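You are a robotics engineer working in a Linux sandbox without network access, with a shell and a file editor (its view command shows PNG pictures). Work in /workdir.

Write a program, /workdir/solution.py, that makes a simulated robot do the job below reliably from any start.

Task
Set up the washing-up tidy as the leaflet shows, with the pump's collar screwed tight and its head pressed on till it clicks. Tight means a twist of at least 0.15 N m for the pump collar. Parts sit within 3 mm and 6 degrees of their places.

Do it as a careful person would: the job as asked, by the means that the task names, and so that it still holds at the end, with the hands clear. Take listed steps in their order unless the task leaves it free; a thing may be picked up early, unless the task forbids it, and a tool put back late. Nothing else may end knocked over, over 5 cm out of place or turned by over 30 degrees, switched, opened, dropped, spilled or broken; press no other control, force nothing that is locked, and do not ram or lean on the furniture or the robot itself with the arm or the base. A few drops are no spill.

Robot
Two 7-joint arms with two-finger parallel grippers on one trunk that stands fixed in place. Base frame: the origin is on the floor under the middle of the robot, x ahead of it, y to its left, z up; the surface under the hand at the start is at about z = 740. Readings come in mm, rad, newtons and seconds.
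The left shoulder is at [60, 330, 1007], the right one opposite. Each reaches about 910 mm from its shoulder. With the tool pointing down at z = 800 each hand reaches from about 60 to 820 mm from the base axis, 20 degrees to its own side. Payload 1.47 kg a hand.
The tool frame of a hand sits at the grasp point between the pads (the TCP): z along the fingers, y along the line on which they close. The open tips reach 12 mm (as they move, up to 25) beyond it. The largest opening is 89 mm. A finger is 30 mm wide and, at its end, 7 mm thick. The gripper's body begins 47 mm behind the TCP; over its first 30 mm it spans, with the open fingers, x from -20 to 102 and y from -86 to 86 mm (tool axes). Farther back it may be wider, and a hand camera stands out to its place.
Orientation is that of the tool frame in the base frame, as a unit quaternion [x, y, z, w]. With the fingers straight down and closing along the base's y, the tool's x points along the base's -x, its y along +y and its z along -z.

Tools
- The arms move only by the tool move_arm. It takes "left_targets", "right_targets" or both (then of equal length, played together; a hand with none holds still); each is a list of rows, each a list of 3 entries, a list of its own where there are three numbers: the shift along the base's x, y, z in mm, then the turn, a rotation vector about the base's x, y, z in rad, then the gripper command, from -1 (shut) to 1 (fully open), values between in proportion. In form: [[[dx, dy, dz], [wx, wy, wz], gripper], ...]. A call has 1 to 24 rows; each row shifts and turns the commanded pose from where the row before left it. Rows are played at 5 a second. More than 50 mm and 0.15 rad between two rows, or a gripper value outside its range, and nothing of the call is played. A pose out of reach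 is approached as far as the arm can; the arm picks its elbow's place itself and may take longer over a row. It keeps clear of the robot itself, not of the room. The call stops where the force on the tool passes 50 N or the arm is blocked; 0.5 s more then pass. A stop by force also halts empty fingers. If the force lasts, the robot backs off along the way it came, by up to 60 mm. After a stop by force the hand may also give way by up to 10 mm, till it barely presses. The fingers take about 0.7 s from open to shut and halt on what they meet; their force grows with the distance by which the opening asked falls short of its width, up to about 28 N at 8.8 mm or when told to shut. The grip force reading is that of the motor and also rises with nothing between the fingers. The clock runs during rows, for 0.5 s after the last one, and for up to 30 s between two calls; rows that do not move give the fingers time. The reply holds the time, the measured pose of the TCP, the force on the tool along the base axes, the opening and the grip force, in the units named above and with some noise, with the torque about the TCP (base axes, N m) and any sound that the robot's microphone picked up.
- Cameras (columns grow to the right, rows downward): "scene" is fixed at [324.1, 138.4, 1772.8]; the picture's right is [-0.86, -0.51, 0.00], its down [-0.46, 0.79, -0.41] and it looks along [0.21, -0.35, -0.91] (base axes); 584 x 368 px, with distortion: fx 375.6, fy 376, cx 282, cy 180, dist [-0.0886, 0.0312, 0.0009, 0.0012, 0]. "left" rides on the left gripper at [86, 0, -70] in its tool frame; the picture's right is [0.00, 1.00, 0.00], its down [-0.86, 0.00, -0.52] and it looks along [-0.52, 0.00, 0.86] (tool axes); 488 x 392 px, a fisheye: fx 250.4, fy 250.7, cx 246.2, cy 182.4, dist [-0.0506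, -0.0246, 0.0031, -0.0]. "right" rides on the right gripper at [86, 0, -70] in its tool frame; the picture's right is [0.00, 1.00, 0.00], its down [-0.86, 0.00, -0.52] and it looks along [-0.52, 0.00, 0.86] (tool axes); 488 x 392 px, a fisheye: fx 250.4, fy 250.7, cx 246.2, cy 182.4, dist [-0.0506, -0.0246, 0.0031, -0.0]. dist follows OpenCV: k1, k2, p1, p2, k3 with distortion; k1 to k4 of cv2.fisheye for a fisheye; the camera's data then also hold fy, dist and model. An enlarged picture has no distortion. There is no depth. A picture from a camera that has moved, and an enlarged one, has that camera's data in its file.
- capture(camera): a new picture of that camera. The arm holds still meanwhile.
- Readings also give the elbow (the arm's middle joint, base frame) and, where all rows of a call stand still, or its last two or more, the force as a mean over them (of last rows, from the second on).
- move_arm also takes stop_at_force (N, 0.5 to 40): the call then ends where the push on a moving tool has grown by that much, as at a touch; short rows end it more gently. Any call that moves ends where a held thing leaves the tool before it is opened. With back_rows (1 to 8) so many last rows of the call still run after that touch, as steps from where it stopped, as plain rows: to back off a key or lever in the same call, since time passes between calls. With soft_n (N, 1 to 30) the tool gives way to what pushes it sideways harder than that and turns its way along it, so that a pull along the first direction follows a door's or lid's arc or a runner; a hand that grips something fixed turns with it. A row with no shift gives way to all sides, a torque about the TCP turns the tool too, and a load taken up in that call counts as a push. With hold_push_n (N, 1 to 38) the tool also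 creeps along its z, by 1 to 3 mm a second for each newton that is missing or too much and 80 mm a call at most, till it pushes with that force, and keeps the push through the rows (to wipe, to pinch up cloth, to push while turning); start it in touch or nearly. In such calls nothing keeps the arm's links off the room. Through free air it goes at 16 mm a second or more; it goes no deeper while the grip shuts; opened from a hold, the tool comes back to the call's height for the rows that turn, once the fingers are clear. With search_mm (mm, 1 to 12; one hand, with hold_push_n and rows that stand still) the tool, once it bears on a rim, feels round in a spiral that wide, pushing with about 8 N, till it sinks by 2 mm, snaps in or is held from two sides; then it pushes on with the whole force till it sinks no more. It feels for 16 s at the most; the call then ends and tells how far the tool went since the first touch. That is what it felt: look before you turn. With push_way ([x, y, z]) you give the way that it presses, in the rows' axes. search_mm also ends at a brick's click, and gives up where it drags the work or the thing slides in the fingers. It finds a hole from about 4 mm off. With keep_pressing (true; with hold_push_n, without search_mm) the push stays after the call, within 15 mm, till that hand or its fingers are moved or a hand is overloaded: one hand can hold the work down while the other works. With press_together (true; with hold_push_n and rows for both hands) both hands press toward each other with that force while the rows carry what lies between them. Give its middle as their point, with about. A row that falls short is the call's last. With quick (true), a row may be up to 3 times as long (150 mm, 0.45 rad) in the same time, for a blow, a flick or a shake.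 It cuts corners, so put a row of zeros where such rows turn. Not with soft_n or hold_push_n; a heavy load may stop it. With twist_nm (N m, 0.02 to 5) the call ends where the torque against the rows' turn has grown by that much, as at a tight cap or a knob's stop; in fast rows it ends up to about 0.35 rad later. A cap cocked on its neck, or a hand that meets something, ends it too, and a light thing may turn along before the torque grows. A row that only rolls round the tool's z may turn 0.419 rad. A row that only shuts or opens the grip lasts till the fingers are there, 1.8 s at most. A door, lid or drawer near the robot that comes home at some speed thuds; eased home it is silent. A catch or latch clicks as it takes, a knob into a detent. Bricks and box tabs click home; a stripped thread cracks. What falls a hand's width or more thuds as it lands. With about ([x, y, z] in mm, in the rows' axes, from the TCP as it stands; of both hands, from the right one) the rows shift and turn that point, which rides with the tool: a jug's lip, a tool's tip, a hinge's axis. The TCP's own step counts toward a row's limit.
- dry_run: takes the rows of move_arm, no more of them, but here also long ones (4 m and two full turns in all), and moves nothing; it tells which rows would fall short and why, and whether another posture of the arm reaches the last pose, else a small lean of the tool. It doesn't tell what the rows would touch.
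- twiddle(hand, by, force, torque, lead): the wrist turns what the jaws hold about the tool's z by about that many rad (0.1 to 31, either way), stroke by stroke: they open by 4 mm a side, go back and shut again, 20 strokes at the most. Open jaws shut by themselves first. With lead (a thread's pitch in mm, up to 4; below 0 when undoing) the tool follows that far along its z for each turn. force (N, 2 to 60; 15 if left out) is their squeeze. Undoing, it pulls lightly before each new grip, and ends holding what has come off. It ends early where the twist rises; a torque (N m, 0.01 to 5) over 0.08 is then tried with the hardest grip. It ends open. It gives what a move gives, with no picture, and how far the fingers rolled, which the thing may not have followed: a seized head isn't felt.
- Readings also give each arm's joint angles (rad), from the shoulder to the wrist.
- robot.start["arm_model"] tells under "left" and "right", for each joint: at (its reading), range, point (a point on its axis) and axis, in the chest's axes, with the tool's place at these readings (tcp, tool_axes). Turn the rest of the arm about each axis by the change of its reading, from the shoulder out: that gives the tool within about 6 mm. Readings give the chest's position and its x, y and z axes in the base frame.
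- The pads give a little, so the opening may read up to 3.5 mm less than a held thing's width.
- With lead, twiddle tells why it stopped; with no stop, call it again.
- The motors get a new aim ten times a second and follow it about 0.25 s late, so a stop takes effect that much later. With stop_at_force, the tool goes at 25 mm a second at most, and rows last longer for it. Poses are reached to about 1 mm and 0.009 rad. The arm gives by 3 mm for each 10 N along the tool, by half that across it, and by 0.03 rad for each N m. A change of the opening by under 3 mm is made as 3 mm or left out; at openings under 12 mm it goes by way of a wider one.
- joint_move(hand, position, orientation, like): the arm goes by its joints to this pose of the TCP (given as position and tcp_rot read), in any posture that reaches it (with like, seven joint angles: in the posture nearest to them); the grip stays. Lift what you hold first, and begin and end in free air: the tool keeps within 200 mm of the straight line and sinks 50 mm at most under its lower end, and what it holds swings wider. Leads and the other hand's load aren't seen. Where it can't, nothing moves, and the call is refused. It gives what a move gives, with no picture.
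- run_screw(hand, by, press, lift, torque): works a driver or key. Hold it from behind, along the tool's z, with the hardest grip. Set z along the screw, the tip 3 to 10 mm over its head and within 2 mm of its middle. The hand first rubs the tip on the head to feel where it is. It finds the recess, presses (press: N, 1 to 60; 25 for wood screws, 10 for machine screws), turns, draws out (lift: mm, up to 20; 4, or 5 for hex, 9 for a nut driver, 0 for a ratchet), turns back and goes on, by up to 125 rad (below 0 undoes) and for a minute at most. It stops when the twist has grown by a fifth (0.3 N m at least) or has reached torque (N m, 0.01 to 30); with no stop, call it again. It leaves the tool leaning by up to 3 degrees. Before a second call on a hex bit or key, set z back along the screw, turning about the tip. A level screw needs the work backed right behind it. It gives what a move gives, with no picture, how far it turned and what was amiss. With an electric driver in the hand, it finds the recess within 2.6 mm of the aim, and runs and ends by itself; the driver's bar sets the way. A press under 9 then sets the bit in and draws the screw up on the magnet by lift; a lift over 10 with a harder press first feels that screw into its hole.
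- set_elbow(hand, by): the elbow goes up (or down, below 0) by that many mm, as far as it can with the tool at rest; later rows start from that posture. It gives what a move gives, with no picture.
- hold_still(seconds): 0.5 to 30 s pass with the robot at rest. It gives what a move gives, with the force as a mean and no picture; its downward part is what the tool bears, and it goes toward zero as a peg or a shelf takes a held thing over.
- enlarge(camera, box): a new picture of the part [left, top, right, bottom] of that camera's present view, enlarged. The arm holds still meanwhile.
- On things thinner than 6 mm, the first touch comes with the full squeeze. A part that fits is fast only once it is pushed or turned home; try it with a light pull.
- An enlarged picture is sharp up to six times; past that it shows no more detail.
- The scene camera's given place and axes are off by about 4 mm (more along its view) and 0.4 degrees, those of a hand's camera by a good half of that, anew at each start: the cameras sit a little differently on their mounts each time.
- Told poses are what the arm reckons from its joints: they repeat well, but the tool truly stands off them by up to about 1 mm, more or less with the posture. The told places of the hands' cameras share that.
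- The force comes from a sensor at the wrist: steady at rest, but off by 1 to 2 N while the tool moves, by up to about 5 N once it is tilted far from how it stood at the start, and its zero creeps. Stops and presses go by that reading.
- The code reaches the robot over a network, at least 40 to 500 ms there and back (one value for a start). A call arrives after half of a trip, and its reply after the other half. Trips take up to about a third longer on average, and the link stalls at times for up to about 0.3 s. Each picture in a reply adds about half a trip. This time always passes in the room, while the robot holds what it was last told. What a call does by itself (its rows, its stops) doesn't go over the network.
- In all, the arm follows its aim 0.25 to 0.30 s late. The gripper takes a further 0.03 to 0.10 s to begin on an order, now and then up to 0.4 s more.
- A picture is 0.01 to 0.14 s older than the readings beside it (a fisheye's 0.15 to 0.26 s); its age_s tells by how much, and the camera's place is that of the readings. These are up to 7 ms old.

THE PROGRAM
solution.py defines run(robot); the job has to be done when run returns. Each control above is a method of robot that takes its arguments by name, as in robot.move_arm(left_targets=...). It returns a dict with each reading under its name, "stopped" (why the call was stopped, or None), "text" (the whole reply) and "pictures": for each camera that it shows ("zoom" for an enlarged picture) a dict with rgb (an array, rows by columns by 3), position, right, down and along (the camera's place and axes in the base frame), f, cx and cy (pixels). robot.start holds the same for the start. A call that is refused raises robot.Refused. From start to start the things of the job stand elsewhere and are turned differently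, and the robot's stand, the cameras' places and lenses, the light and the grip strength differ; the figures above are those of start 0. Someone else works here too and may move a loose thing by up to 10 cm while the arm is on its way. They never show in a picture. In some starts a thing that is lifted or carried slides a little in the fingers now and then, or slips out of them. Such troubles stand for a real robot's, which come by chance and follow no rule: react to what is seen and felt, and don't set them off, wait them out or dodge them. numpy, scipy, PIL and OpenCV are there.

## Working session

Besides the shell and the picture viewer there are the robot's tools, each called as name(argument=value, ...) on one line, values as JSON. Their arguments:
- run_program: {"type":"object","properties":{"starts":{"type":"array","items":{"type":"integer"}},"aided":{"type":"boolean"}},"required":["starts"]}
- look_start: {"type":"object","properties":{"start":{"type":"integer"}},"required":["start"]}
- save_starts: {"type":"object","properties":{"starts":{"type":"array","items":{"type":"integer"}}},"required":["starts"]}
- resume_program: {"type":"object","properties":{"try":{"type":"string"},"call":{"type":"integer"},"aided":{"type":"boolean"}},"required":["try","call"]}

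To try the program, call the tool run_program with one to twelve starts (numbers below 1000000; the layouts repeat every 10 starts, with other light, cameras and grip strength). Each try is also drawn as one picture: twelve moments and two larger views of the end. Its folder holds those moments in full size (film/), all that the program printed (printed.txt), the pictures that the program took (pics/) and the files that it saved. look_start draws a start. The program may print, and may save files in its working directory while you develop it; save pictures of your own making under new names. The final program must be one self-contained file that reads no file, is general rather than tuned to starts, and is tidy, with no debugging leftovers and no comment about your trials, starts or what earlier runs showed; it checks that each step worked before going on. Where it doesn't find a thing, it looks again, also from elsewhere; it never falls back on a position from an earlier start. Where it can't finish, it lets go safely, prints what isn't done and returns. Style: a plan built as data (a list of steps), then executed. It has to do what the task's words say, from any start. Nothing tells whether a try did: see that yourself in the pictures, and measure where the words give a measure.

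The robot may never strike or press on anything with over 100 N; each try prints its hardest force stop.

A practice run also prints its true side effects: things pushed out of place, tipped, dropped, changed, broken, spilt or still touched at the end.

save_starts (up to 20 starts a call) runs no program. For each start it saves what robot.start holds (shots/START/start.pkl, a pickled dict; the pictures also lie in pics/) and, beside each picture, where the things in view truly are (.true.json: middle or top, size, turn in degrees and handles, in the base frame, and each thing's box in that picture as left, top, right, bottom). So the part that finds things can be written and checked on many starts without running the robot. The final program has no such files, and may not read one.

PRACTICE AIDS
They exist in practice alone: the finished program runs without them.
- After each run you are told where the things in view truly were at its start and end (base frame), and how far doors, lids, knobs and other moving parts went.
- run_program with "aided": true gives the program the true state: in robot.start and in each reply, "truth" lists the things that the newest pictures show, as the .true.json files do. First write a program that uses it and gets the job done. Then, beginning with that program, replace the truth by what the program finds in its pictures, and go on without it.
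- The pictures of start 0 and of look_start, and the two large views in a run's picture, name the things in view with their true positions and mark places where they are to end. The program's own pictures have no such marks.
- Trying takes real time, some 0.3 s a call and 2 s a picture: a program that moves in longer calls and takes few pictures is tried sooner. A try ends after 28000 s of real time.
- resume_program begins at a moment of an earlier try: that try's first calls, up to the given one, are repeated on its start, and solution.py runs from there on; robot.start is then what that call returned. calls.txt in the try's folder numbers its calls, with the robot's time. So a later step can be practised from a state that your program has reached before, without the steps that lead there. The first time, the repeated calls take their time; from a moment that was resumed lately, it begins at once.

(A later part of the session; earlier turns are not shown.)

```bash
cd /workdir; cat src/c_things.py src/d_vision.py
```

```text
# ---------------------------------------------------------------- the things

ROUND = 24          # a round thing counts as having this many equal sides
SHAKY = 3.0         # a pinch with this flaw will do to move a thing, but not to seat it
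UPRIGHT, UPSIDE_DOWN = np.eye(3), rot(np.pi * X)
ON_SIDE, ON_END = rot(90 * DEG * X), rot(90 * DEG * Y)
GRIP = np.dtype([('tool', float, (4, 4)), ('width', float), ('flaw', float), ('stand_off', float)])


@dataclass
class Pinch:
    """A place where the pads may close on a thing, from any side."""
    centre: tuple
    axes: list          # the lines on which they may close
    width: float
    depth: float        # how far the tips reach past the centre
    flaw: float = 0.0   # how much worse it holds than the best pinch


def fan(axis, about):
    """Directions all round `about`, beginning with `axis`."""
    return list(rot(np.outer(np.arange(ROUND) * 2 * np.pi / ROUND, about)) @ axis)


class Thing:
    """A shape with its colour, its ways of resting and of being held, and its pose once that is known."""

    def __init__(self, name, pieces, colour, sides=1, rests=(UPRIGHT,), pinches=()):
        self.name, self.mesh, self.colour = name, Mesh(*pieces), np.array(colour, float)
        self.sides, self.pinches = sides, pinches
        self.rests = [self.resting(axes) for axes in rests]
        self.skin = self.mesh.scatter(int(self.mesh.areas.sum() / (4 if pinches else 9)))[0]
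        self.balls = np.column_stack([self.mesh.scatter(120)[0], np.full(120, 3.0)])
        self.pose = None

    @property
    def middle(self):
        return carry(self.pose, self.mesh.middle)

    def resting(self, axes):
        """The pose, turned like this, in which it touches z = 0 with its middle over the origin."""
        x, y, _ = axes @ self.mesh.middle
        return pose_of((-x, -y, -(self.mesh.points @ axes[2]).min()), axes)

    def grip(self, tool, width, flaw=0.0):
        stand_off = tip_length(width) - carry(inv(tool), self.mesh.points)[:, 2].min() + 20
        return np.array([(tool, width, flaw, stand_off)], GRIP)

    @cached_property
    def grips(self):
        """All tool poses, in its own frame, at which nothing but the pads touches it."""
        own, grips = cKDTree(self.skin), []
        for pinch in self.pinches:
            for closing in pinch.axes:
                for way in fan(unit(np.cross(closing, Y if abs(closing[1]) < 0.5 else X)), closing):
                    tool = pose_of(pinch.centre + way * (pinch.depth - tip_length(pinch.width)),
                                   np.column_stack([np.cross(closing, way), closing, way]))
                    balls = moved_balls(tool, hand_balls(round(pinch.width)))
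                    if (own.query(balls[:, :3], distance_upper_bound=30)[0] > balls[:, 3] - 0.9).all():
                        grips.append(self.grip(tool, pinch.width, pinch.flaw))
        return np.concatenate(grips)


def tray_shape():
    outer = [ring(120 - i, 52 - i, 10 - i, z) for i, z in ((0, 0), (0, 22.5), (0.45, 23.55), (1.5, 24))]
    pockets = [[ring(half_x + i, half_y + i, corner + i, z, at, steps) for i, z in ((0.8, 24), (0, 20), (0, 9))]
               for at, half_x, half_y, corner, steps in (((-82, 0), 27.3, 27.3, 2.8, 2), ((0, -13), 42.1, 28.3, 2.8, 2),
                                                         ((82, -13), 28.1, 28.1, 28.1, 10))]
    holes = [[ring(r, r, r, z, (x, 37)) for r, z in ((4.7, 24), (3.65, 20), (3.65, 9))] for x in (-25, 95)]
    return ([loft(outer, (True, False)), plate(outer[-1], [hollow[0] for hollow in pockets + holes])]
            + [loft(hollow, (False, True)) for hollow in pockets + holes])


def board_shape():
    return [loft([ring(280, 135, 15, z) for z in (0, 10)]),
            block((-200, 50, 10), (-170, 80, 54)), block((-62, 108, 10), (82, 128, 54))]


def leaflet_shape():
    """The leaning sheet and, as thin panels, the frames of its pictures."""
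    panels = [(a, b, low, high) for low, high in ((98, 185), (185, 270)) for a, b in ((-199, -100), (-100, 0), (0, 99), (99, 199))]
    panels += [(-199, -100, 9, 98), (-100, 49, 9, 98), (55, 192, 17, 78)]
    pieces = [block((-210, 0, 0), (210, 3, 297))]
    pieces += [block((a + 0.1, -0.3, low + 0.1), (b - 0.1, 0.1, high - 0.1)) for a, b, low, high in panels]
    return [(points @ rot(28.5 * DEG * X), faces) for points, faces in pieces]


def cradle_shape():
    return ([block((x - 5, -27, 0), (x + 5, 27, 8)) for x in (-36, 36)]
            + [block((-40.99, y - 4, 8), (40.99, y + 4, 15.5)) for y in (-23, -7.67, 7.67, 23)]
            + [block((-30, y - 2.9, 15.5), (30, y + 2.9, 41.4)) for y in (-23, 23)])


def flask_shape():
    body = [ring(26 - i, 26 - i, 7 - i, z) for i, z in ((2.6, 0), (0.8, 0.8), (0, 2.6), (0, 88.4), (0.8, 90.2), (2.6, 91))]
    neck = [(21.7, 90.5), (19.1, 96.2), (12.1, 100.8), (13.4, 105), (13.4, 118.8), (12.4, 119.9), (10.7, 119.9), (10.7, 91.5)]
    return [loft(body), lathe(neck)]


def collar_shape():
    profile = [(15, 0), (17.6, 0), (17.6, 16.5), (15.7, 18), (8.6, 18), (8.6, 15.2), (15, 15.2), (15, 0)]
    return [loft([ring(r, r, r, z, steps=10) for r, z in profile], (False, False))]


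def rail_shape():
    bend = [(46 + 14 * np.cos(a), 121.5 + 14 * np.sin(a)) for a in np.linspace(0, np.pi / 2, 6)]
    half = [(60, 0), (60, 119.5)] + bend + [(44, 135.5)]
    return [tube(half + [(-x, z) for x, z in half[::-1]], 3)]


def make_things():
    brush = [(20.1, 0), (19.6, 26.5), (20.7, 26.5), (21.1, 30), (20.8, 35), (17.3, 39.7), (11, 41.7), (10.6, 49),
             (15.3, 56), (17, 62), (16.2, 67), (12.3, 70.4), (6, 71.7)]
    barrel = [(2.9, 0), (2.9, 65.5), (8.4, 73.6), (8.4, 105), (13, 105), (13, 107.5), (7.45, 107.5), (7.45, 120.6),
              (4, 123), (4, 137.9), (2.9, 139)]
    dish = [(26, 0), (27, 1), (27, 25), (26, 26), (24.7, 26), (23.7, 25), (23.7, 5)]
    head = [lathe([(4, 12), (4, 0), (10.8, 0), (12, 19.4), (10, 22)]), tube([(9, 16), (37.8, 15.5), (45.1, 11)], 3.3)]
    return SimpleNamespace(
        tray=Thing('tray', tray_shape(), (0, 0, 0), 1),
        board=Thing('board', board_shape(), (0, 0, 0), 1),
        leaflet=Thing('leaflet', leaflet_shape(), (0, 0, 0), 1),
        cradle=Thing('sponge cradle', cradle_shape(), (0, 0, 0), 2, (UPRIGHT, ON_SIDE, ON_END, UPSIDE_DOWN),
                     [Pinch((0, 0, 32), [Y], 52, 11), Pinch((0, 0, 35), [Y], 52, 6, 0.5),
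                      Pinch((0, 0, 14), [Y], 54, 8, 1), Pinch((0, 20, 25), [Z, -Z], 34, 8, 2)]),
        dish=Thing('brush dish', [lathe(dish, 12)], (0, 0, 0), ROUND, (UPRIGHT, ON_END, UPSIDE_DOWN),
                   [Pinch((0, 0, 22), [Y], 54, 3.5, 0.5), Pinch((0, 0, 13), [Y], 54, 7), Pinch((0, 19, 13), [Z, -Z], 26, 10, 2)]),
        brush=Thing('palm brush', [lathe(brush)], (0, 0, 0), ROUND, (UPRIGHT, ON_END),
                    [Pinch((0, 0, 32), [Y], 42, 7), Pinch((0, 0, 62), [Y], 34, 10, 1)]),
        flask=Thing('flask', flask_shape(), (0, 0, 0), 4, (UPRIGHT, ON_END),
                    [Pinch((0, 0, 80), [Y], 52, 12), Pinch((0, 0, 65), [Y], 52, 12)]),
        barrel=Thing('pump barrel', [lathe(barrel, 8)], (0, 0, 0), ROUND, (UPRIGHT, rot(84.5 * DEG * Y)),
                     [Pinch((0, 0, 115), [Y], 15, 5), Pinch((0, 0, 125), [Y], 15, 10, 1), Pinch((0, 0, 87), [Y], 17, 6, 2)]),
        collar=Thing('pump collar', collar_shape(), (0, 0, 0), ROUND, (UPRIGHT, ON_END, UPSIDE_DOWN),
                     [Pinch((0, 0, 10), [Y], 35.5, 6), Pinch((0, 0, 14), [Y], 35.5, 4, 0.7), Pinch((0, 0, 4), [Y], 35.5, 4, 0.7),
                      Pinch((0, 12, 9), [Z, -Z], 18, 8, 2)]),
        head=Thing('pump head', head, (0, 0, 0), 1, (UPRIGHT, ON_SIDE, ON_SIDE.T, UPSIDE_DOWN),
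                   [Pinch((0, 0, 13), fan(Y, Z), 23.5, 8), Pinch((0, 0, 17), fan(Y, Z), 23.5, 5, 0.7),
                    Pinch((0, 0, 11), [Z, -Z], 22, 6, 2), Pinch((17.5, 0, 13), [X, -X], 59, 7, 4),
                    Pinch((30, 0, 15.7), fan(Y, X), 6.6, 5, 6)]),
        rail=Thing('cloth rail', rail_shape(), (0, 0, 0), 2, (UPRIGHT, ON_SIDE),
                   [Pinch((0, 0, 135.5), fan(Y, X), 6, 9), Pinch((0, 0, 135.5), [Z, -Z], 6, 1.5, 3)]))


# ---------------------------------------------------------------- fitting shapes to pictures

class View:
    """An undistorted picture, its camera's pose and the edges in it."""

    def __init__(self, picture, arm, robot_balls):
        self.arm, self.told = arm, camera_pose(picture)
        self.pose = self.told @ arm.mount
        local = carry(inv(self.pose), robot_balls[:, :3])
        self.balls = robot_balls[(local[:, 2] > 0) & (length(local) > robot_balls[:, 3] + 12)]
        self.f, self.centre = picture['f'], np.array([picture['cx'], picture['cy']])
        self.rgb = cv2.GaussianBlur(picture['rgb'].astype(np.float32), (0, 0), 1.1)
        self.size = np.array(self.rgb.shape[1::-1])
        slopes = [cv2.Scharr(self.rgb, cv2.CV_32F, dx, 1 - dx) / 32 for dx in (1, 0)]
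        grey = [slope.mean(axis=2, keepdims=True) for slope in slopes]
        self.slopes = [mean + 1.6 * (slope - mean) for slope, mean in zip(slopes, grey)]
        self.grain = max(0.25, float(np.quantile(np.linalg.norm(self.slopes[0][::3, ::3], axis=2), 0.4)))

    @property
    def eye(self):
        return self.pose[:3, 3]

    def project(self, points):
        local = carry(inv(self.pose), points)
        depth = np.maximum(local[..., 2], 1.0)
        return local[..., :2] / depth[..., None] * self.f + self.centre, depth

    def scale(self, point):
        """Pixels to a mm at that point."""
        return self.f / float(self.project(point)[1])

    def inside(self, pixels, margin=3):
        return ((pixels >= margin) & (pixels < self.size - margin)).all(axis=-1)

    def hidden(self, points, things, slack=1.2):
        """Which points lie behind one of the (mesh, pose) pairs."""
        spots, depths = self.project(points)
        spots = spots.astype(np.float32)
        covered = np.zeros(len(points), bool)
        for mesh, pose in things if len(points) else ():
            eye = carry(inv(pose), self.eye)
            faces = mesh.faces[((eye - mesh.points[mesh.faces[:, 0]]) * mesh.normals).sum(axis=1) > 0]
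            pixels, depth = self.project(carry(pose, mesh.points))
            corners, depth = pixels[faces].astype(np.float32), depth[faces]
            low, high = corners.min(axis=1), corners.max(axis=1)
            near = ((high >= spots.min(axis=0)) & (low <= spots.max(axis=0))).all(axis=1) & (depth.min(axis=1) > 1)
            corners, depth, low, high = corners[near], depth[near], low[near], high[near]
            point, face = np.nonzero((spots[:, :1] >= low[:, 0]) & (spots[:, :1] <= high[:, 0])
                                     & (spots[:, 1:] >= low[:, 1]) & (spots[:, 1:] <= high[:, 1]))
            a = corners[face] - spots[point, None]
            b, c = np.roll(a, -1, axis=1), np.roll(a, -2, axis=1)
            shares = c[..., 0] * b[..., 1] - c[..., 1] * b[..., 0]
            within = (shares >= 0).all(axis=1) & (shares.sum(axis=1) > 1e-3)
            shares, point, face = shares[within], point[within], face[within]
            covered[point[shares.sum(axis=1) / (shares / depth[face]).sum(axis=1) < depths[point] - slack]] = True
        return covered

    def outline(self, mesh, pose, count, others=()):
        """Points on the edges of a mesh that show in this view, in the mesh's frame, and the edges' directions."""
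        eye = carry(inv(pose), self.eye)
        facing = (unit(eye - mesh.points[mesh.faces[:, 0]]) * mesh.normals).sum(axis=1)[mesh.beside]
        rim = facing[:, 0] * facing[:, 1] < 0
        ends = mesh.points[mesh.edges[rim | (mesh.creased & (facing.min(axis=1) > 0))]]
        ways = ends[:, 1] - ends[:, 0]
        lengths = np.linalg.norm(np.cross(ways, unit(ends[:, 0] - eye)), axis=1)
        run = np.cumsum(lengths)
        along = (np.arange(count) + 0.5) / count * run[-1]
        edge = np.searchsorted(run, along)
        points = ends[edge, 1] - ways[edge] * ((run[edge] - along) / lengths[edge])[:, None]
        placed = carry(pose, points)
        keep = ~self.hidden(placed, [(mesh, pose)])
        whole = keep.sum()
        keep &= self.inside(self.project(placed)[0])
        keep[keep] = ~screened(self.eye, placed[keep], self.balls)
        keep[keep] = ~self.hidden(placed[keep], others)
        return points[keep], unit(ways[edge])[keep], keep.sum() / max(whole, 1)

    def across(self, points, ways):
        """The pixels of edge points and the directions across the edges there."""
        pixels = self.project(points)[0]
        along = unit(self.project(points + 0.1 * ways)[0] - pixels)
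        return pixels, np.stack([-along[:, 1], along[:, 0]], axis=1)

    def edges_near(self, pixels, normals, reach, most=4):
        """The clearest edges within `reach` pixels along each normal: their offsets and how clear they are (0 to 1)."""
        step = max(0.7, reach / 30)
        offsets = np.arange(-np.ceil(reach / step) - 1, np.ceil(reach / step) + 2) * step
        tangents = np.stack([normals[:, 1], -normals[:, 0]], axis=1)
        line = pixels[:, None] + offsets[:, None] * normals[:, None]
        sx, sy = (sum(cv2.remap(slope, (line + side * tangents[:, None]).astype(np.float32), None, cv2.INTER_LINEAR)
                      for side in (-2, 0, 2)) / 3 for slope in self.slopes)
        nx, ny = normals[:, 0, None, None], normals[:, 1, None, None]
        rise, skew = ((sx * nx + sy * ny) ** 2).sum(axis=2), ((sy * nx - sx * ny) ** 2).sum(axis=2)
        rise, clean = np.sqrt(rise), np.maximum(rise - 4 * skew, 0)
        before, here, after = rise[:, :-2], rise[:, 1:-1], rise[:, 2:]
        power = np.where((here > before) & (here >= after), clean[:, 1:-1], 0)
        found = offsets[1:-1] + step * np.clip(0.5 * (before - after) / np.minimum(before - 2 * here + after, -1e-6), -1, 1)
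        best = np.argsort(-power, axis=1)[:, :most]
        power = np.take_along_axis(power, best, axis=1)
        return np.take_along_axis(found, best, axis=1), power / (power + (2.5 * self.grain) ** 2)


def screened(eye, points, balls):
    """Which points have one of the balls between themselves and the eye."""
    centres = balls[:, :3] - eye
    along = unit(points - eye) @ centres.T
    return ((length(centres) ** 2 - along ** 2 < (balls[:, 3] + 1.5) ** 2)
            & (along > 0) & (along < length(points - eye)[:, None] + 2)).any(axis=1)


def camera_pose(picture):
    axes = np.column_stack([picture['right'], picture['down'], picture['along']])
    return pose_of(picture['position'], Rotation.from_matrix(axes).as_matrix())


class Match:
    """The edge points of one thing in one view, each with the picture's edges that it may belong to."""

    def __init__(self, view, mesh, pose, reach, others, count):
        self.view = view
        self.points, ways, self.share = view.outline(mesh, pose, count, others)
        self.scale = view.scale(carry(pose, mesh.middle))
        if len(self.points):
            self.pixels, self.normals = view.across(carry(pose, self.points), ways @ pose[:3, :3].T)
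            self.offsets, self.clearness = view.edges_near(self.pixels, self.normals, max(reach * self.scale, 4))

    def misses(self, pose, blur):
        """For each point: how far it lies from its likely edge (mm), its weight, and the pull of that edge in space."""
        placed = carry(pose, self.points)
        pixels, depth = self.view.project(placed)
        gaps = (self.offsets - ((pixels - self.pixels) * self.normals).sum(axis=1)[:, None]) / self.scale
        likely = self.clearness * np.exp(-0.5 * (gaps / max(blur, 0.8 / self.scale)) ** 2)
        total = (likely ** 2).sum(axis=1) + 1e-12
        slant = ((pixels - self.view.centre) * self.normals).sum(axis=1) / self.view.f
        pull = np.column_stack([self.normals, -slant]) * (self.view.f / depth / self.scale)[:, None]
        return (likely ** 2 * gaps).sum(axis=1) / total, likely.max(axis=1), pull @ self.view.pose[:3, :3].T, placed


@dataclass
class Guess:
    """A thing's pose and how far it may be off: along x, y, z and about them."""
    thing: Thing
    pose: np.ndarray
    slack: np.ndarray
    scores: np.ndarray = None   # for each view, the share of its visible edges that the picture bears out
    shares: np.ndarray = None   # for each view, the share of its edges that should be visible

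    @property
    def body(self):
        return self.thing.mesh, self.pose

    @property
    def middle(self):
        return carry(self.pose, self.thing.mesh.middle)

    @property
    def score(self):
        return float(self.scores @ self.shares / (self.shares.sum() + 0.03))


LOOSE = np.array([6, 6, 6, 0.15, 0.15, 0.15])
LEVEL = np.array([6, 6, 3, 0.003, 0.003, 0.1])
CAMERA_SLACK = np.full(3, 0.6)
MOUNT_SLACK = np.array([3, 3, 3, 0.006, 0.006, 0.006])
WIDE, FINE = (5, 3.5, 2.4), (1.6, 1.0, 0.6, 0.4)


def twist_between(before, after, point):
    """The shift of a point of a body, and the body's turn, from one pose to another."""
    return np.hstack([carry(after, point) - carry(before, point), rotvec_of(after[:3, :3] @ before[:3, :3].T)])


def fit(guesses, views, others, blurs, calibrate=False, count=260):
    """Moves the guesses till their edges lie on those of the pictures, and scores them.

    Each camera may be a little off as well; `calibrate` also finds how the cameras sit on their mounts.
    """
    arms = list(dict.fromkeys(view.arm for view in views)) if calibrate else []
    starts, offsets = [guess.pose for guess in guesses], np.zeros((len(views), 3))
    slack = np.hstack([guess.slack for guess in guesses] + [CAMERA_SLACK] * len(views) + [MOUNT_SLACK] * len(arms))
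    first_view, first_mount = 6 * len(guesses), 6 * len(guesses) + 3 * len(views)
    for view in views:
        view.pose = view.told @ view.arm.mount
    for blur in blurs:
        matches = [[Match(view, *guess.body, 3 * blur, others + [g.body for g in guesses if g is not guess], count)
                    for view in views] for guess in guesses]
        for _ in range(3):
            gone = np.hstack([twist_between(start, guess.pose, guess.thing.mesh.middle) for start, guess in zip(starts, guesses)]
                             + [offsets.ravel()] + [twist_between(np.eye(4), arm.mount, np.zeros(3)) for arm in arms])
            stiffness, force = np.diag(slack ** -2.0), -gone / slack ** 2
            for i, guess in enumerate(guesses):
                guess.scores, guess.shares = np.zeros(len(views)), np.array([match.share for match in matches[i]])
                for k, view in enumerate(views):
                    if len(matches[i][k].points) < 8:
                        continue
                    gaps, weights, pulls, points = matches[i][k].misses(guess.pose, blur)
                    effects = np.zeros((len(gaps), len(slack)))
                    effects[:, 6 * i:6 * i + 6] = np.hstack([pulls, np.cross(points - guess.middle, pulls)])
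                    effects[:, first_view + 3 * k:first_view + 3 * k + 3] = -pulls
                    if calibrate:
                        at, axes = first_mount + 6 * arms.index(view.arm), view.pose[:3, :3]
                        effects[:, at:at + 6] = -np.hstack([pulls @ axes, np.cross(points - view.eye, pulls) @ axes])
                    weighted = effects.T * weights / (2 * blur) ** 2
                    stiffness, force = stiffness + weighted @ effects, force + weighted @ gaps
                    guess.scores[k] = weights.mean()
            step = 1.2 * np.linalg.solve(stiffness, force)
            for guess, twist in zip(guesses, step[:first_view].reshape(-1, 6)):
                guess.pose = twisted(guess.pose, twist, guess.middle)
            for arm, twist in zip(arms, step[first_mount:].reshape(-1, 6)):
                arm.mount = arm.mount @ pose_of(twist[:3], rot(twist[3:]))
            offsets += step[first_view:first_mount].reshape(-1, 3)
            for view, offset in zip(views, offsets):
                view.pose = shifted(view.told @ view.arm.mount, offset)
    return guesses
```

```bash
cd /workdir; cat src/e_room.py src/f_rig.py
```

```text
# ---------------------------------------------------------------- keeping clear, and choosing paths and grips

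FAR = 40.0                                  # gaps wider than this are all alike
WALLS = np.array([420, -595])               # the bench's back and side wall, from the tray's middle
HOVER = 9.0                                 # a part is lined up this high over the rim of its seat
DETOUR = 6.0                                # the cost of setting a part down to take it anew


class Room:
    """What an arm has to keep clear of: the bench, its walls, the things on it and the other arm."""

    def __init__(self, things, other_arm, tray, floor):
        self.floor = floor
        self.points = np.vstack([carry(thing.pose, thing.skin) for thing in things] + [np.zeros((1, 3))])
        self.top = self.points[:, 2].max()
        self.tree = cKDTree(self.points, balanced_tree=False)
        self.other_arm = other_arm[other_arm[:, 3] > 5]
        self.other_tree = cKDTree(self.other_arm[:, :3])
        self.walls = WALLS + tray.pose[:2, 3] if tray.pose is not None else (950, -520)

    def clearance(self, balls):
        """The narrowest gap that each set of balls leaves."""
        centres, radii = balls[..., :3], balls[..., 3]
        gaps = np.minimum(centres[..., 2] - self.floor - radii, FAR)
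        for radius in np.unique(radii[:1]):
            low = (radii == radius) & (centres[..., 2] < self.top + radius + FAR)
            reach = radius + (FAR if radius > 5 else 12)
            gaps[low] = np.minimum(gaps[low], self.tree.query(centres[low], eps=0.05, distance_upper_bound=reach)[0] - radius)
        big = radii > 5
        to_walls = np.minimum(self.walls[0] - centres[big][:, 0], centres[big][:, 1] - self.walls[1]) - radii[big]
        gaps[big] = np.minimum(gaps[big], np.minimum(to_walls, self.to_other_arm(balls[big]) - 15))
        return gaps.min(axis=-1)

    def to_other_arm(self, balls):
        apart, nearest = self.other_tree.query(balls[..., :3])
        return apart - self.other_arm[nearest, 3] - balls[..., 3]

    def in_sight(self, eyes, points):
        """For each eye, the share of the points that it sees."""
        rays = eyes[:, None] - points
        steps = points[:, None] + unit(rays)[:, :, None] * np.arange(10, 200, 6)[:, None]
        blocked = (self.tree.query(steps, distance_upper_bound=4)[0] < 4).any(axis=2)
        return 1 - (blocked | [screened(eye, points, self.other_arm) for eye in eyes]).mean(axis=1)

    def rise(self, thing, pose):
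        """How far the thing has to be lifted to come free of its neighbours."""
        heights = np.arange(25, 150, 10)
        gaps = self.clearance(moved_balls(shifted(pose, np.outer(heights, Z)), thing.balls))
        return heights[np.argmax(np.minimum(gaps, 8) - heights / 40)]


def find_route(arm, room, goal):
    """Postures that lead the arm to `goal` through free air, or None."""
    def escapes(joints):
        tool = arm.tools(joints[None])[0]
        reached, valid = arm.solve(np.array([backed(tool, 70), shifted(tool, 70 * Z), shifted(backed(tool, 60), 110 * Z)]), joints)
        drawn_in = joints + 0.55 * (PARKED - joints) * [0, 1, 0, 1, 0, 0, 0]
        return [joints, *reached[valid], drawn_in]

    @lru_cache(None)
    def cost(a, b):
        if a == b:
            return 0.0
        count = int(np.abs(np.subtract(b, a)) @ [36, 36, 24, 24, 14, 14, 7]) + 3
        gaps = room.clearance(arm.balls(np.linspace(a, b, count)))
        steps = np.arange(count)
        wanted = np.minimum(gaps[0] + 3 * steps if a == tuple(arm.joints) else FAR,
                            gaps[-1] + 3 * steps[::-1] if b == tuple(goal) else FAR)
        if (gaps < np.minimum(wanted - 4, 12)).any() or gaps[1:].min() < min(1.0, gaps[0] - 1):
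            return np.inf
        return 1 + count / 60 + (np.maximum(np.minimum(wanted, 30) - gaps, 0) ** 2).sum() / 300

    routes = [[arm.joints, goal]]
    if cost(tuple(arm.joints), tuple(goal)) > 2.5:
        routes = [[arm.joints, leave, *between, come, goal] for leave, come in itertools.product(escapes(arm.joints), escapes(goal))
                  for between in ([], [np.hstack([PARKED[:6], (leave[6] + come[6]) / 2])] if leave is not arm.joints else [])]
    totals = [sum(cost(tuple(a), tuple(b)) for a, b in zip(route, route[1:])) for route in routes]
    route = routes[int(np.argmin(totals))]
    return [b for a, b in zip(route, route[1:]) if b is not a] if np.isfinite(min(totals)) else None


def gap_for(width):
    """The opening with which the fingers go over a thing."""
    return min(round(width + 11), 88)


def rate_grips(arm, room, poses, grips, rise):
    """The cost of reaching in to each grip at each pose and of rising from there; inf where it can't be done."""
    tools = poses @ grips['tool']
    costs = np.full(len(tools), np.inf)
    for width in np.unique(grips['width']):
        wide, shut = hand_balls(gap_for(width)), hand_balls(round(width))
        live = np.flatnonzero((grips['width'] == width) & (tools[:, 2, 2] < 0.1))
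        live = live[(carry(tools[live], shut[:, :3])[..., 2] - shut[:, 3]).min(axis=1) > TABLE + 1]
        if not len(live):
            continue
        at, away, above = tools[live], backed(tools[live], grips['stand_off'][live]), shifted(tools[live], rise * Z)
        joints, valid = arm.solve(at)
        ends = [arm.solve(end, joints) for end in (away, above)]
        for end_joints, end_valid in ends:
            valid &= end_valid & (np.abs(end_joints - joints).max(axis=1) < 0.9)
        gaps = np.where(valid, FAR, -FAR)
        sweeps = [(wide, at), (shut, at), (wide, (2 * at + away) / 3), (wide, (at + 2 * away) / 3), (wide, away),
                  (shut, (2 * at + above) / 3), (shut, (at + 2 * above) / 3), (shut, above)]
        for balls, stations in sweeps:
            free = gaps > 0.8
            gaps[free] = np.minimum(gaps[free], room.clearance(moved_balls(stations[free], balls)))
        for posture in (joints, ends[0][0]) if (gaps > 0.8).any() else ():
            free = gaps > 0.8
            gaps[free] = np.minimum(gaps[free], room.clearance(arm.limb_balls(posture[free])))
        awkward = np.max([strain(posture) for posture in (joints, ends[0][0], ends[1][0])], axis=0)
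        lean = angle_between(at[:, :3, 2], -Z) / (35 * DEG)
        costs[live] = np.where(gaps > 0.8, lean ** 2 + awkward + (np.maximum(7 - gaps, 0) / 3.5) ** 2, np.inf)
    return costs


def best_turns(arm, room, thing, poses, grips, rise):
    """For each pose and grip: the least cost over the thing's equal sides, and the pose, so turned, that has it."""
    variants = np.broadcast_to(np.array(poses)[:, None, None] @ spins(thing.sides), (len(poses), len(grips), thing.sides, 4, 4))
    each = np.broadcast_to(grips[None, :, None], variants.shape[:3])
    costs = rate_grips(arm, room, variants.reshape(-1, 4, 4), each.ravel(), rise).reshape(variants.shape[:3])
    return costs.min(axis=2), np.take_along_axis(variants, costs.argmin(axis=2)[..., None, None, None], axis=2)[:, :, 0]


def rate_seating(arm, room, thing, seat, grips):
    """For each grip: the cost of seating the thing with it, and the thing's pose then."""
    (costs,), (ends,) = best_turns(arm, room, thing, [seat.pose], grips, seat.depth + HOVER + 15)
    lean = angle_between(grips['tool'][:, :3, 2], -Z) / (35 * DEG)
    return np.where(grips['flaw'] < SHAKY, costs + seat.from_above * lean ** 2, np.inf), ends


def stopovers(room, thing, board):
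    """Poses on free spots of the board in which the thing lies nearly as upright as now, or more so."""
    spots = carry(board.pose, [(x, y, 10) for x in range(-230, 231, 20) for y in range(-90, 91, 20)])
    taken = room.points[room.points[:, 2] > spots[0, 2] + 3, :2]
    freedom = np.minimum(cKDTree(taken).query(spots[:, :2])[0], 110) - length(spots - thing.middle) / 20
    best = spots[np.argmax(freedom)]
    second = spots[np.argmax(np.where(length(spots - best) > 200, freedom, -np.inf))]
    return [pose_of(spot) @ spin @ rest for spot in (best, second) for rest in thing.rests
            if thing.pose[2, 2] - 0.75 < rest[2, 2] < thing.pose[2, 2] + 1.5
            for spin in spins(8 if abs(rest[2, 2]) < 0.9 else max(8 // thing.sides, 1))]


@dataclass
class Move:
    """How to take a thing and where to put it."""
    cost: float
    arm: Arm
    grip: np.void
    start: np.ndarray   # the thing's pose now, turned so that the grip suits
    end: np.ndarray
    final: bool         # whether `end` is its seat


def plan_move(rooms, thing, seat, board):
    """The best move of a thing to its seat, or else to a stopover from where it gets there; None if there is none."""
    holder = next((arm for arm in rooms if arm.held is thing), None)
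    moves, takes, puts = [], {}, {}
    for arm, room in rooms.items():
        if holder is None:
            grips = thing.grips
            (costs,), (starts,) = best_turns(arm, room, thing, [thing.pose], grips, room.rise(thing, thing.pose))
            costs = costs + grips['flaw']
        elif arm is holder:
            grips, costs, starts = thing.grip(inv(arm.hold), arm.grip['width'], arm.grip['flaw']), np.zeros(1), thing.pose[None]
        else:
            continue
        best = [i for i in np.argsort(costs)[:40] if np.isfinite(costs[i])]
        if best:
            takes[arm] = grips, costs, starts = grips[best], costs[best], starts[best]
            more, ends = rate_seating(arm, room, thing, seat, grips)
            moves += [Move(costs[i] + more[i], arm, grips[i], starts[i], ends[i], True) for i in range(len(best))]
    if takes and min(move.cost for move in moves) > DETOUR + 4:
        places = stopovers(next(iter(rooms.values())), thing, board)
        onward = np.array([30 + 10 * (1 - place[2, 2]) for place in places])
        for arm, room in rooms.items():
            costs = rate_seating(arm, room, thing, seat, thing.grips)[0] + thing.grips['flaw']
            best = np.argsort(costs)[:16]
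            onward = np.minimum(onward, (best_turns(arm, room, thing, places, thing.grips[best], 25)[0] + costs[best]).min(axis=1))
        for arm, (grips, costs, starts) in takes.items():
            more, ends = best_turns(arm, rooms[arm], thing, places, grips[:16], 25)
            totals = DETOUR + costs[:16] + more + onward[:, None]
            k, i = np.unravel_index(np.argmin(totals), totals.shape)
            moves.append(Move(totals[k, i], arm, grips[i], starts[i], ends[k, i], False))
    return min((move for move in moves if np.isfinite(move.cost)), key=lambda move: move.cost, default=None)


def plan_view(arm, room, screens, points, unlike, distances, steepness):
    """Postures, the best first, from which the arm's camera sees the points well, from another side than the eyes in `unlike`."""
    middle = points.mean(axis=0)
    ways = np.array([rot(turn * Z) @ rot(-slope * DEG * Y) @ X for slope in (28, 42, 56, 70, 82) for turn in np.arange(16) * np.pi / 8])
    eyes = np.vstack([middle + distance * ways for distance in distances])
    aims = unit(middle - eyes)
    level = unit(np.cross(aims, Z))
    cameras = pose_of(eyes, np.stack([level, np.cross(aims, level), aims], axis=2))[:, None] @ spins(8) @ turned(-10 * DEG * X)
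    joints, valid = arm.solve(cameras.reshape(-1, 4, 4) @ inv(CAMERA))
    joints, eyes, valid = np.vstack([joints, arm.joints]), np.vstack([eyes, (arm.tool @ CAMERA)[:3, 3]]), np.append(valid, True)
    merits = 8 * (1 - screens.in_sight(eyes, points)) + length(eyes - middle) / 200 + (unit(eyes - middle)[:, 2] - steepness) ** 2 * 12
    for eye in unlike:
        merits += (np.maximum(60 * DEG - angle_between(eyes - middle, eye - middle), 0) / (22 * DEG)) ** 2
    seen = carry(inv(arm.tool @ CAMERA), points)
    valid[-1] = (angle_between(seen, unit((0, -0.3, 1))) < 30 * DEG).all()
    costs = np.append(merits[:-1].repeat(8) + 0.8, merits[-1]) + strain(joints) + np.abs(joints - arm.joints).max(axis=1) / 4
    best = [i for i in np.argsort(np.where(valid, costs, np.inf))[:150] if valid[i]]
    costs = costs[best] + (np.maximum(FAR - room.clearance(arm.balls(joints[best])), 0) / 6) ** 2
    return [joints[best[i]] for i in np.argsort(costs)[:4] if costs[i] < 30]


# ---------------------------------------------------------------- moving and looking

UNSEEN = TABLE + 250       # till the bench has been looked over, things are taken to stand this high


class Setback(Exception):
    """Something didn't go as meant; the step is taken up anew."""


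class Rig:
    """The robot with its arms, and what is known of the things on the bench."""

    def __init__(self, robot, things):
        self.robot, self.things = robot, things
        self.arms = [Arm(hand, robot.start) for hand in ('left', 'right')]
        self.floor = UNSEEN     # the hands stay above this
        self.settled = True

    def other(self, arm):
        return self.arms[arm is self.arms[0]]

    def placed(self, *but):
        return [thing for thing in vars(self.things).values() if thing.pose is not None and thing not in but]

    def room(self, arm, *but, parked=False):
        """The arm's surroundings without its load and the things named, if need be with the other arm taken as parked."""
        other = self.other(arm)
        balls = other.balls((PARKED if parked else other.joints)[None])[0]
        return Room(self.placed(arm.held, *but), balls, self.things.tray, self.floor)

    def call(self, control, **arguments):
        """Runs a control that gives readings, and tells why it was stopped, if it was."""
        self.reply = getattr(self.robot, control)(**arguments)
        self.settled = control == 'hold_still'
        for arm in self.arms:
            arm.read(self.reply)
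        if self.reply['stopped'] or 'sound' in self.reply['text']: log('   !', control, self.reply['stopped'], sounds(self.reply))  # dev
        for arm in self.arms:
            if arm.held and arm.opening < 0.4 * arm.grip['width']:
                thing, arm.held = arm.held, None
                thing.pose = None
                raise Setback(f'the {thing.name} slipped out of the fingers')
        return self.reply['stopped']

    def play(self, arm, rows, **options):
        """Plays (shift, turn) rows with the gripper as it is told to be."""
        rows = [[list(map(float, shift)), list(map(float, turn)), arm.order] for shift, turn in rows]
        for first in range(0, len(rows), 24):
            stopped = self.call('move_arm', **{f'{arm.hand}_targets': rows[first:first + 24]}, **options)
            if stopped:
                return stopped
        return None

    def slide(self, arm, target, step=20.0, **options):
        """Moves the tool along a straight line, by `step` mm a row."""
        twist = twist_between(arm.tool, target, np.zeros(3))
        count = int(max(length(twist[:3]) / step, length(twist[3:]) / 0.08)) + 1
        return self.play(arm, [(twist[:3] / count, twist[3:] / count)] * count, **options)

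    def open_to(self, arm, opening):
        arm.held, arm.order = None, float(np.clip(opening / 44 - 1, -1, 1))
        self.play(arm, [(np.zeros(3), np.zeros(3))])

    def take_posture(self, arm, joints, tool=None, halvings=2):
        tool = arm.tools(joints[None])[0] if tool is None else tool
        try:
            stopped = self.call('joint_move', hand=arm.hand, position=tool[:3, 3].tolist(), like=joints.tolist(),
                                orientation=Rotation.from_matrix(tool[:3, :3]).as_quat().tolist())
        except self.robot.Refused as refusal:
            log('   refused', refusal)  # dev
            if not halvings:
                raise Setback(f'the {arm.hand} arm refuses a move: {refusal}')
            self.take_posture(arm, (arm.joints + joints) / 2, halvings=halvings - 1)
            return self.take_posture(arm, joints, tool, halvings - 1)
        if np.abs(arm.joints - joints).max() > 0.1: log('   posture', np.round(joints, 2), 'got', arm.joints)  # dev
        if stopped:
            raise Setback(f'the {arm.hand} arm was stopped on its way: {stopped}')

    def follow(self, arm, route, tool=None):
        for joints in route[:-1]:
            self.take_posture(arm, joints)
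        self.take_posture(arm, route[-1], tool)

    def park(self, arm):
        if np.abs(arm.joints - PARKED)[:6].max() > 0.1:
            route = find_route(arm, self.room(arm), np.append(PARKED[:6], np.clip(arm.joints[6], -2.5, 2.5)))
            if route is None:
                raise Setback(f'the {arm.hand} arm has no free way back')
            self.follow(arm, route)

    def travel(self, arm, tool, work):
        """Brings the tool through free air to a pose from which it can slide on to the pose `work`."""
        at_work, _ = arm.solve(work[None])
        (joints,), _ = arm.solve(tool[None], at_work)
        if self.room(arm).to_other_arm(arm.balls(np.vstack([at_work, np.linspace(arm.joints, joints, 12)]))).min() < 60:
            self.park(self.other(arm))
        route = find_route(arm, self.room(arm), joints)
        if route is None:
            self.park(self.other(arm))
            route = find_route(arm, self.room(arm), joints)
        if route is None:
            raise Setback(f'the {arm.hand} arm has no free way there')
        self.follow(arm, route, tool)

    def snap(self, arm, points):
        """An enlarged picture of these points from where the camera is, or None if it doesn't face them."""
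        lens, local = arm.lens, carry(inv(arm.tool @ CAMERA), points)
        angle = angle_between(local, Z)
        bent = angle * (1 + sum(k * angle ** (2 * i + 2) for i, k in enumerate(lens['dist'])))
        pixels = unit(local[:, :2]) * (lens['f'] * bent)[:, None] + (lens['cx'], lens['cy'])
        centre, half = (pixels.min(axis=0) + pixels.max(axis=0)) / 2, np.clip(np.ptp(pixels, axis=0).max() / 2, 30, 150)
        size = np.array(lens['rgb'].shape[1::-1])
        if (centre < 0).any() or (centre > size).any():
            return None
        centre = np.clip(centre, half + 1, size - half - 1)
        if not self.settled:
            self.call('hold_still', seconds=0.5)
        reply = self.robot.enlarge(camera=arm.hand, box=[int(v) for v in (*(centre - half), *(centre + half))])
        balls = np.vstack([each.balls(each.joints[None], loaded=False)[0] for each in self.arms])
        return View(reply['pictures']['zoom'], arm, balls)

    def watch(self, arm, points, unlike=(), but=(), distances=(270, 370, 470), steepness=0.72):
        """Brings the camera to where it sees the points well, and tells whether it got there."""
        room = self.room(arm)
        for joints in plan_view(arm, room, self.room(arm, *but), points, unlike, distances, steepness):
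            if np.array_equal(joints, arm.joints):
                return True
            route = find_route(arm, room, joints)
            if route:
                self.follow(arm, route)
                return True
        return False
```

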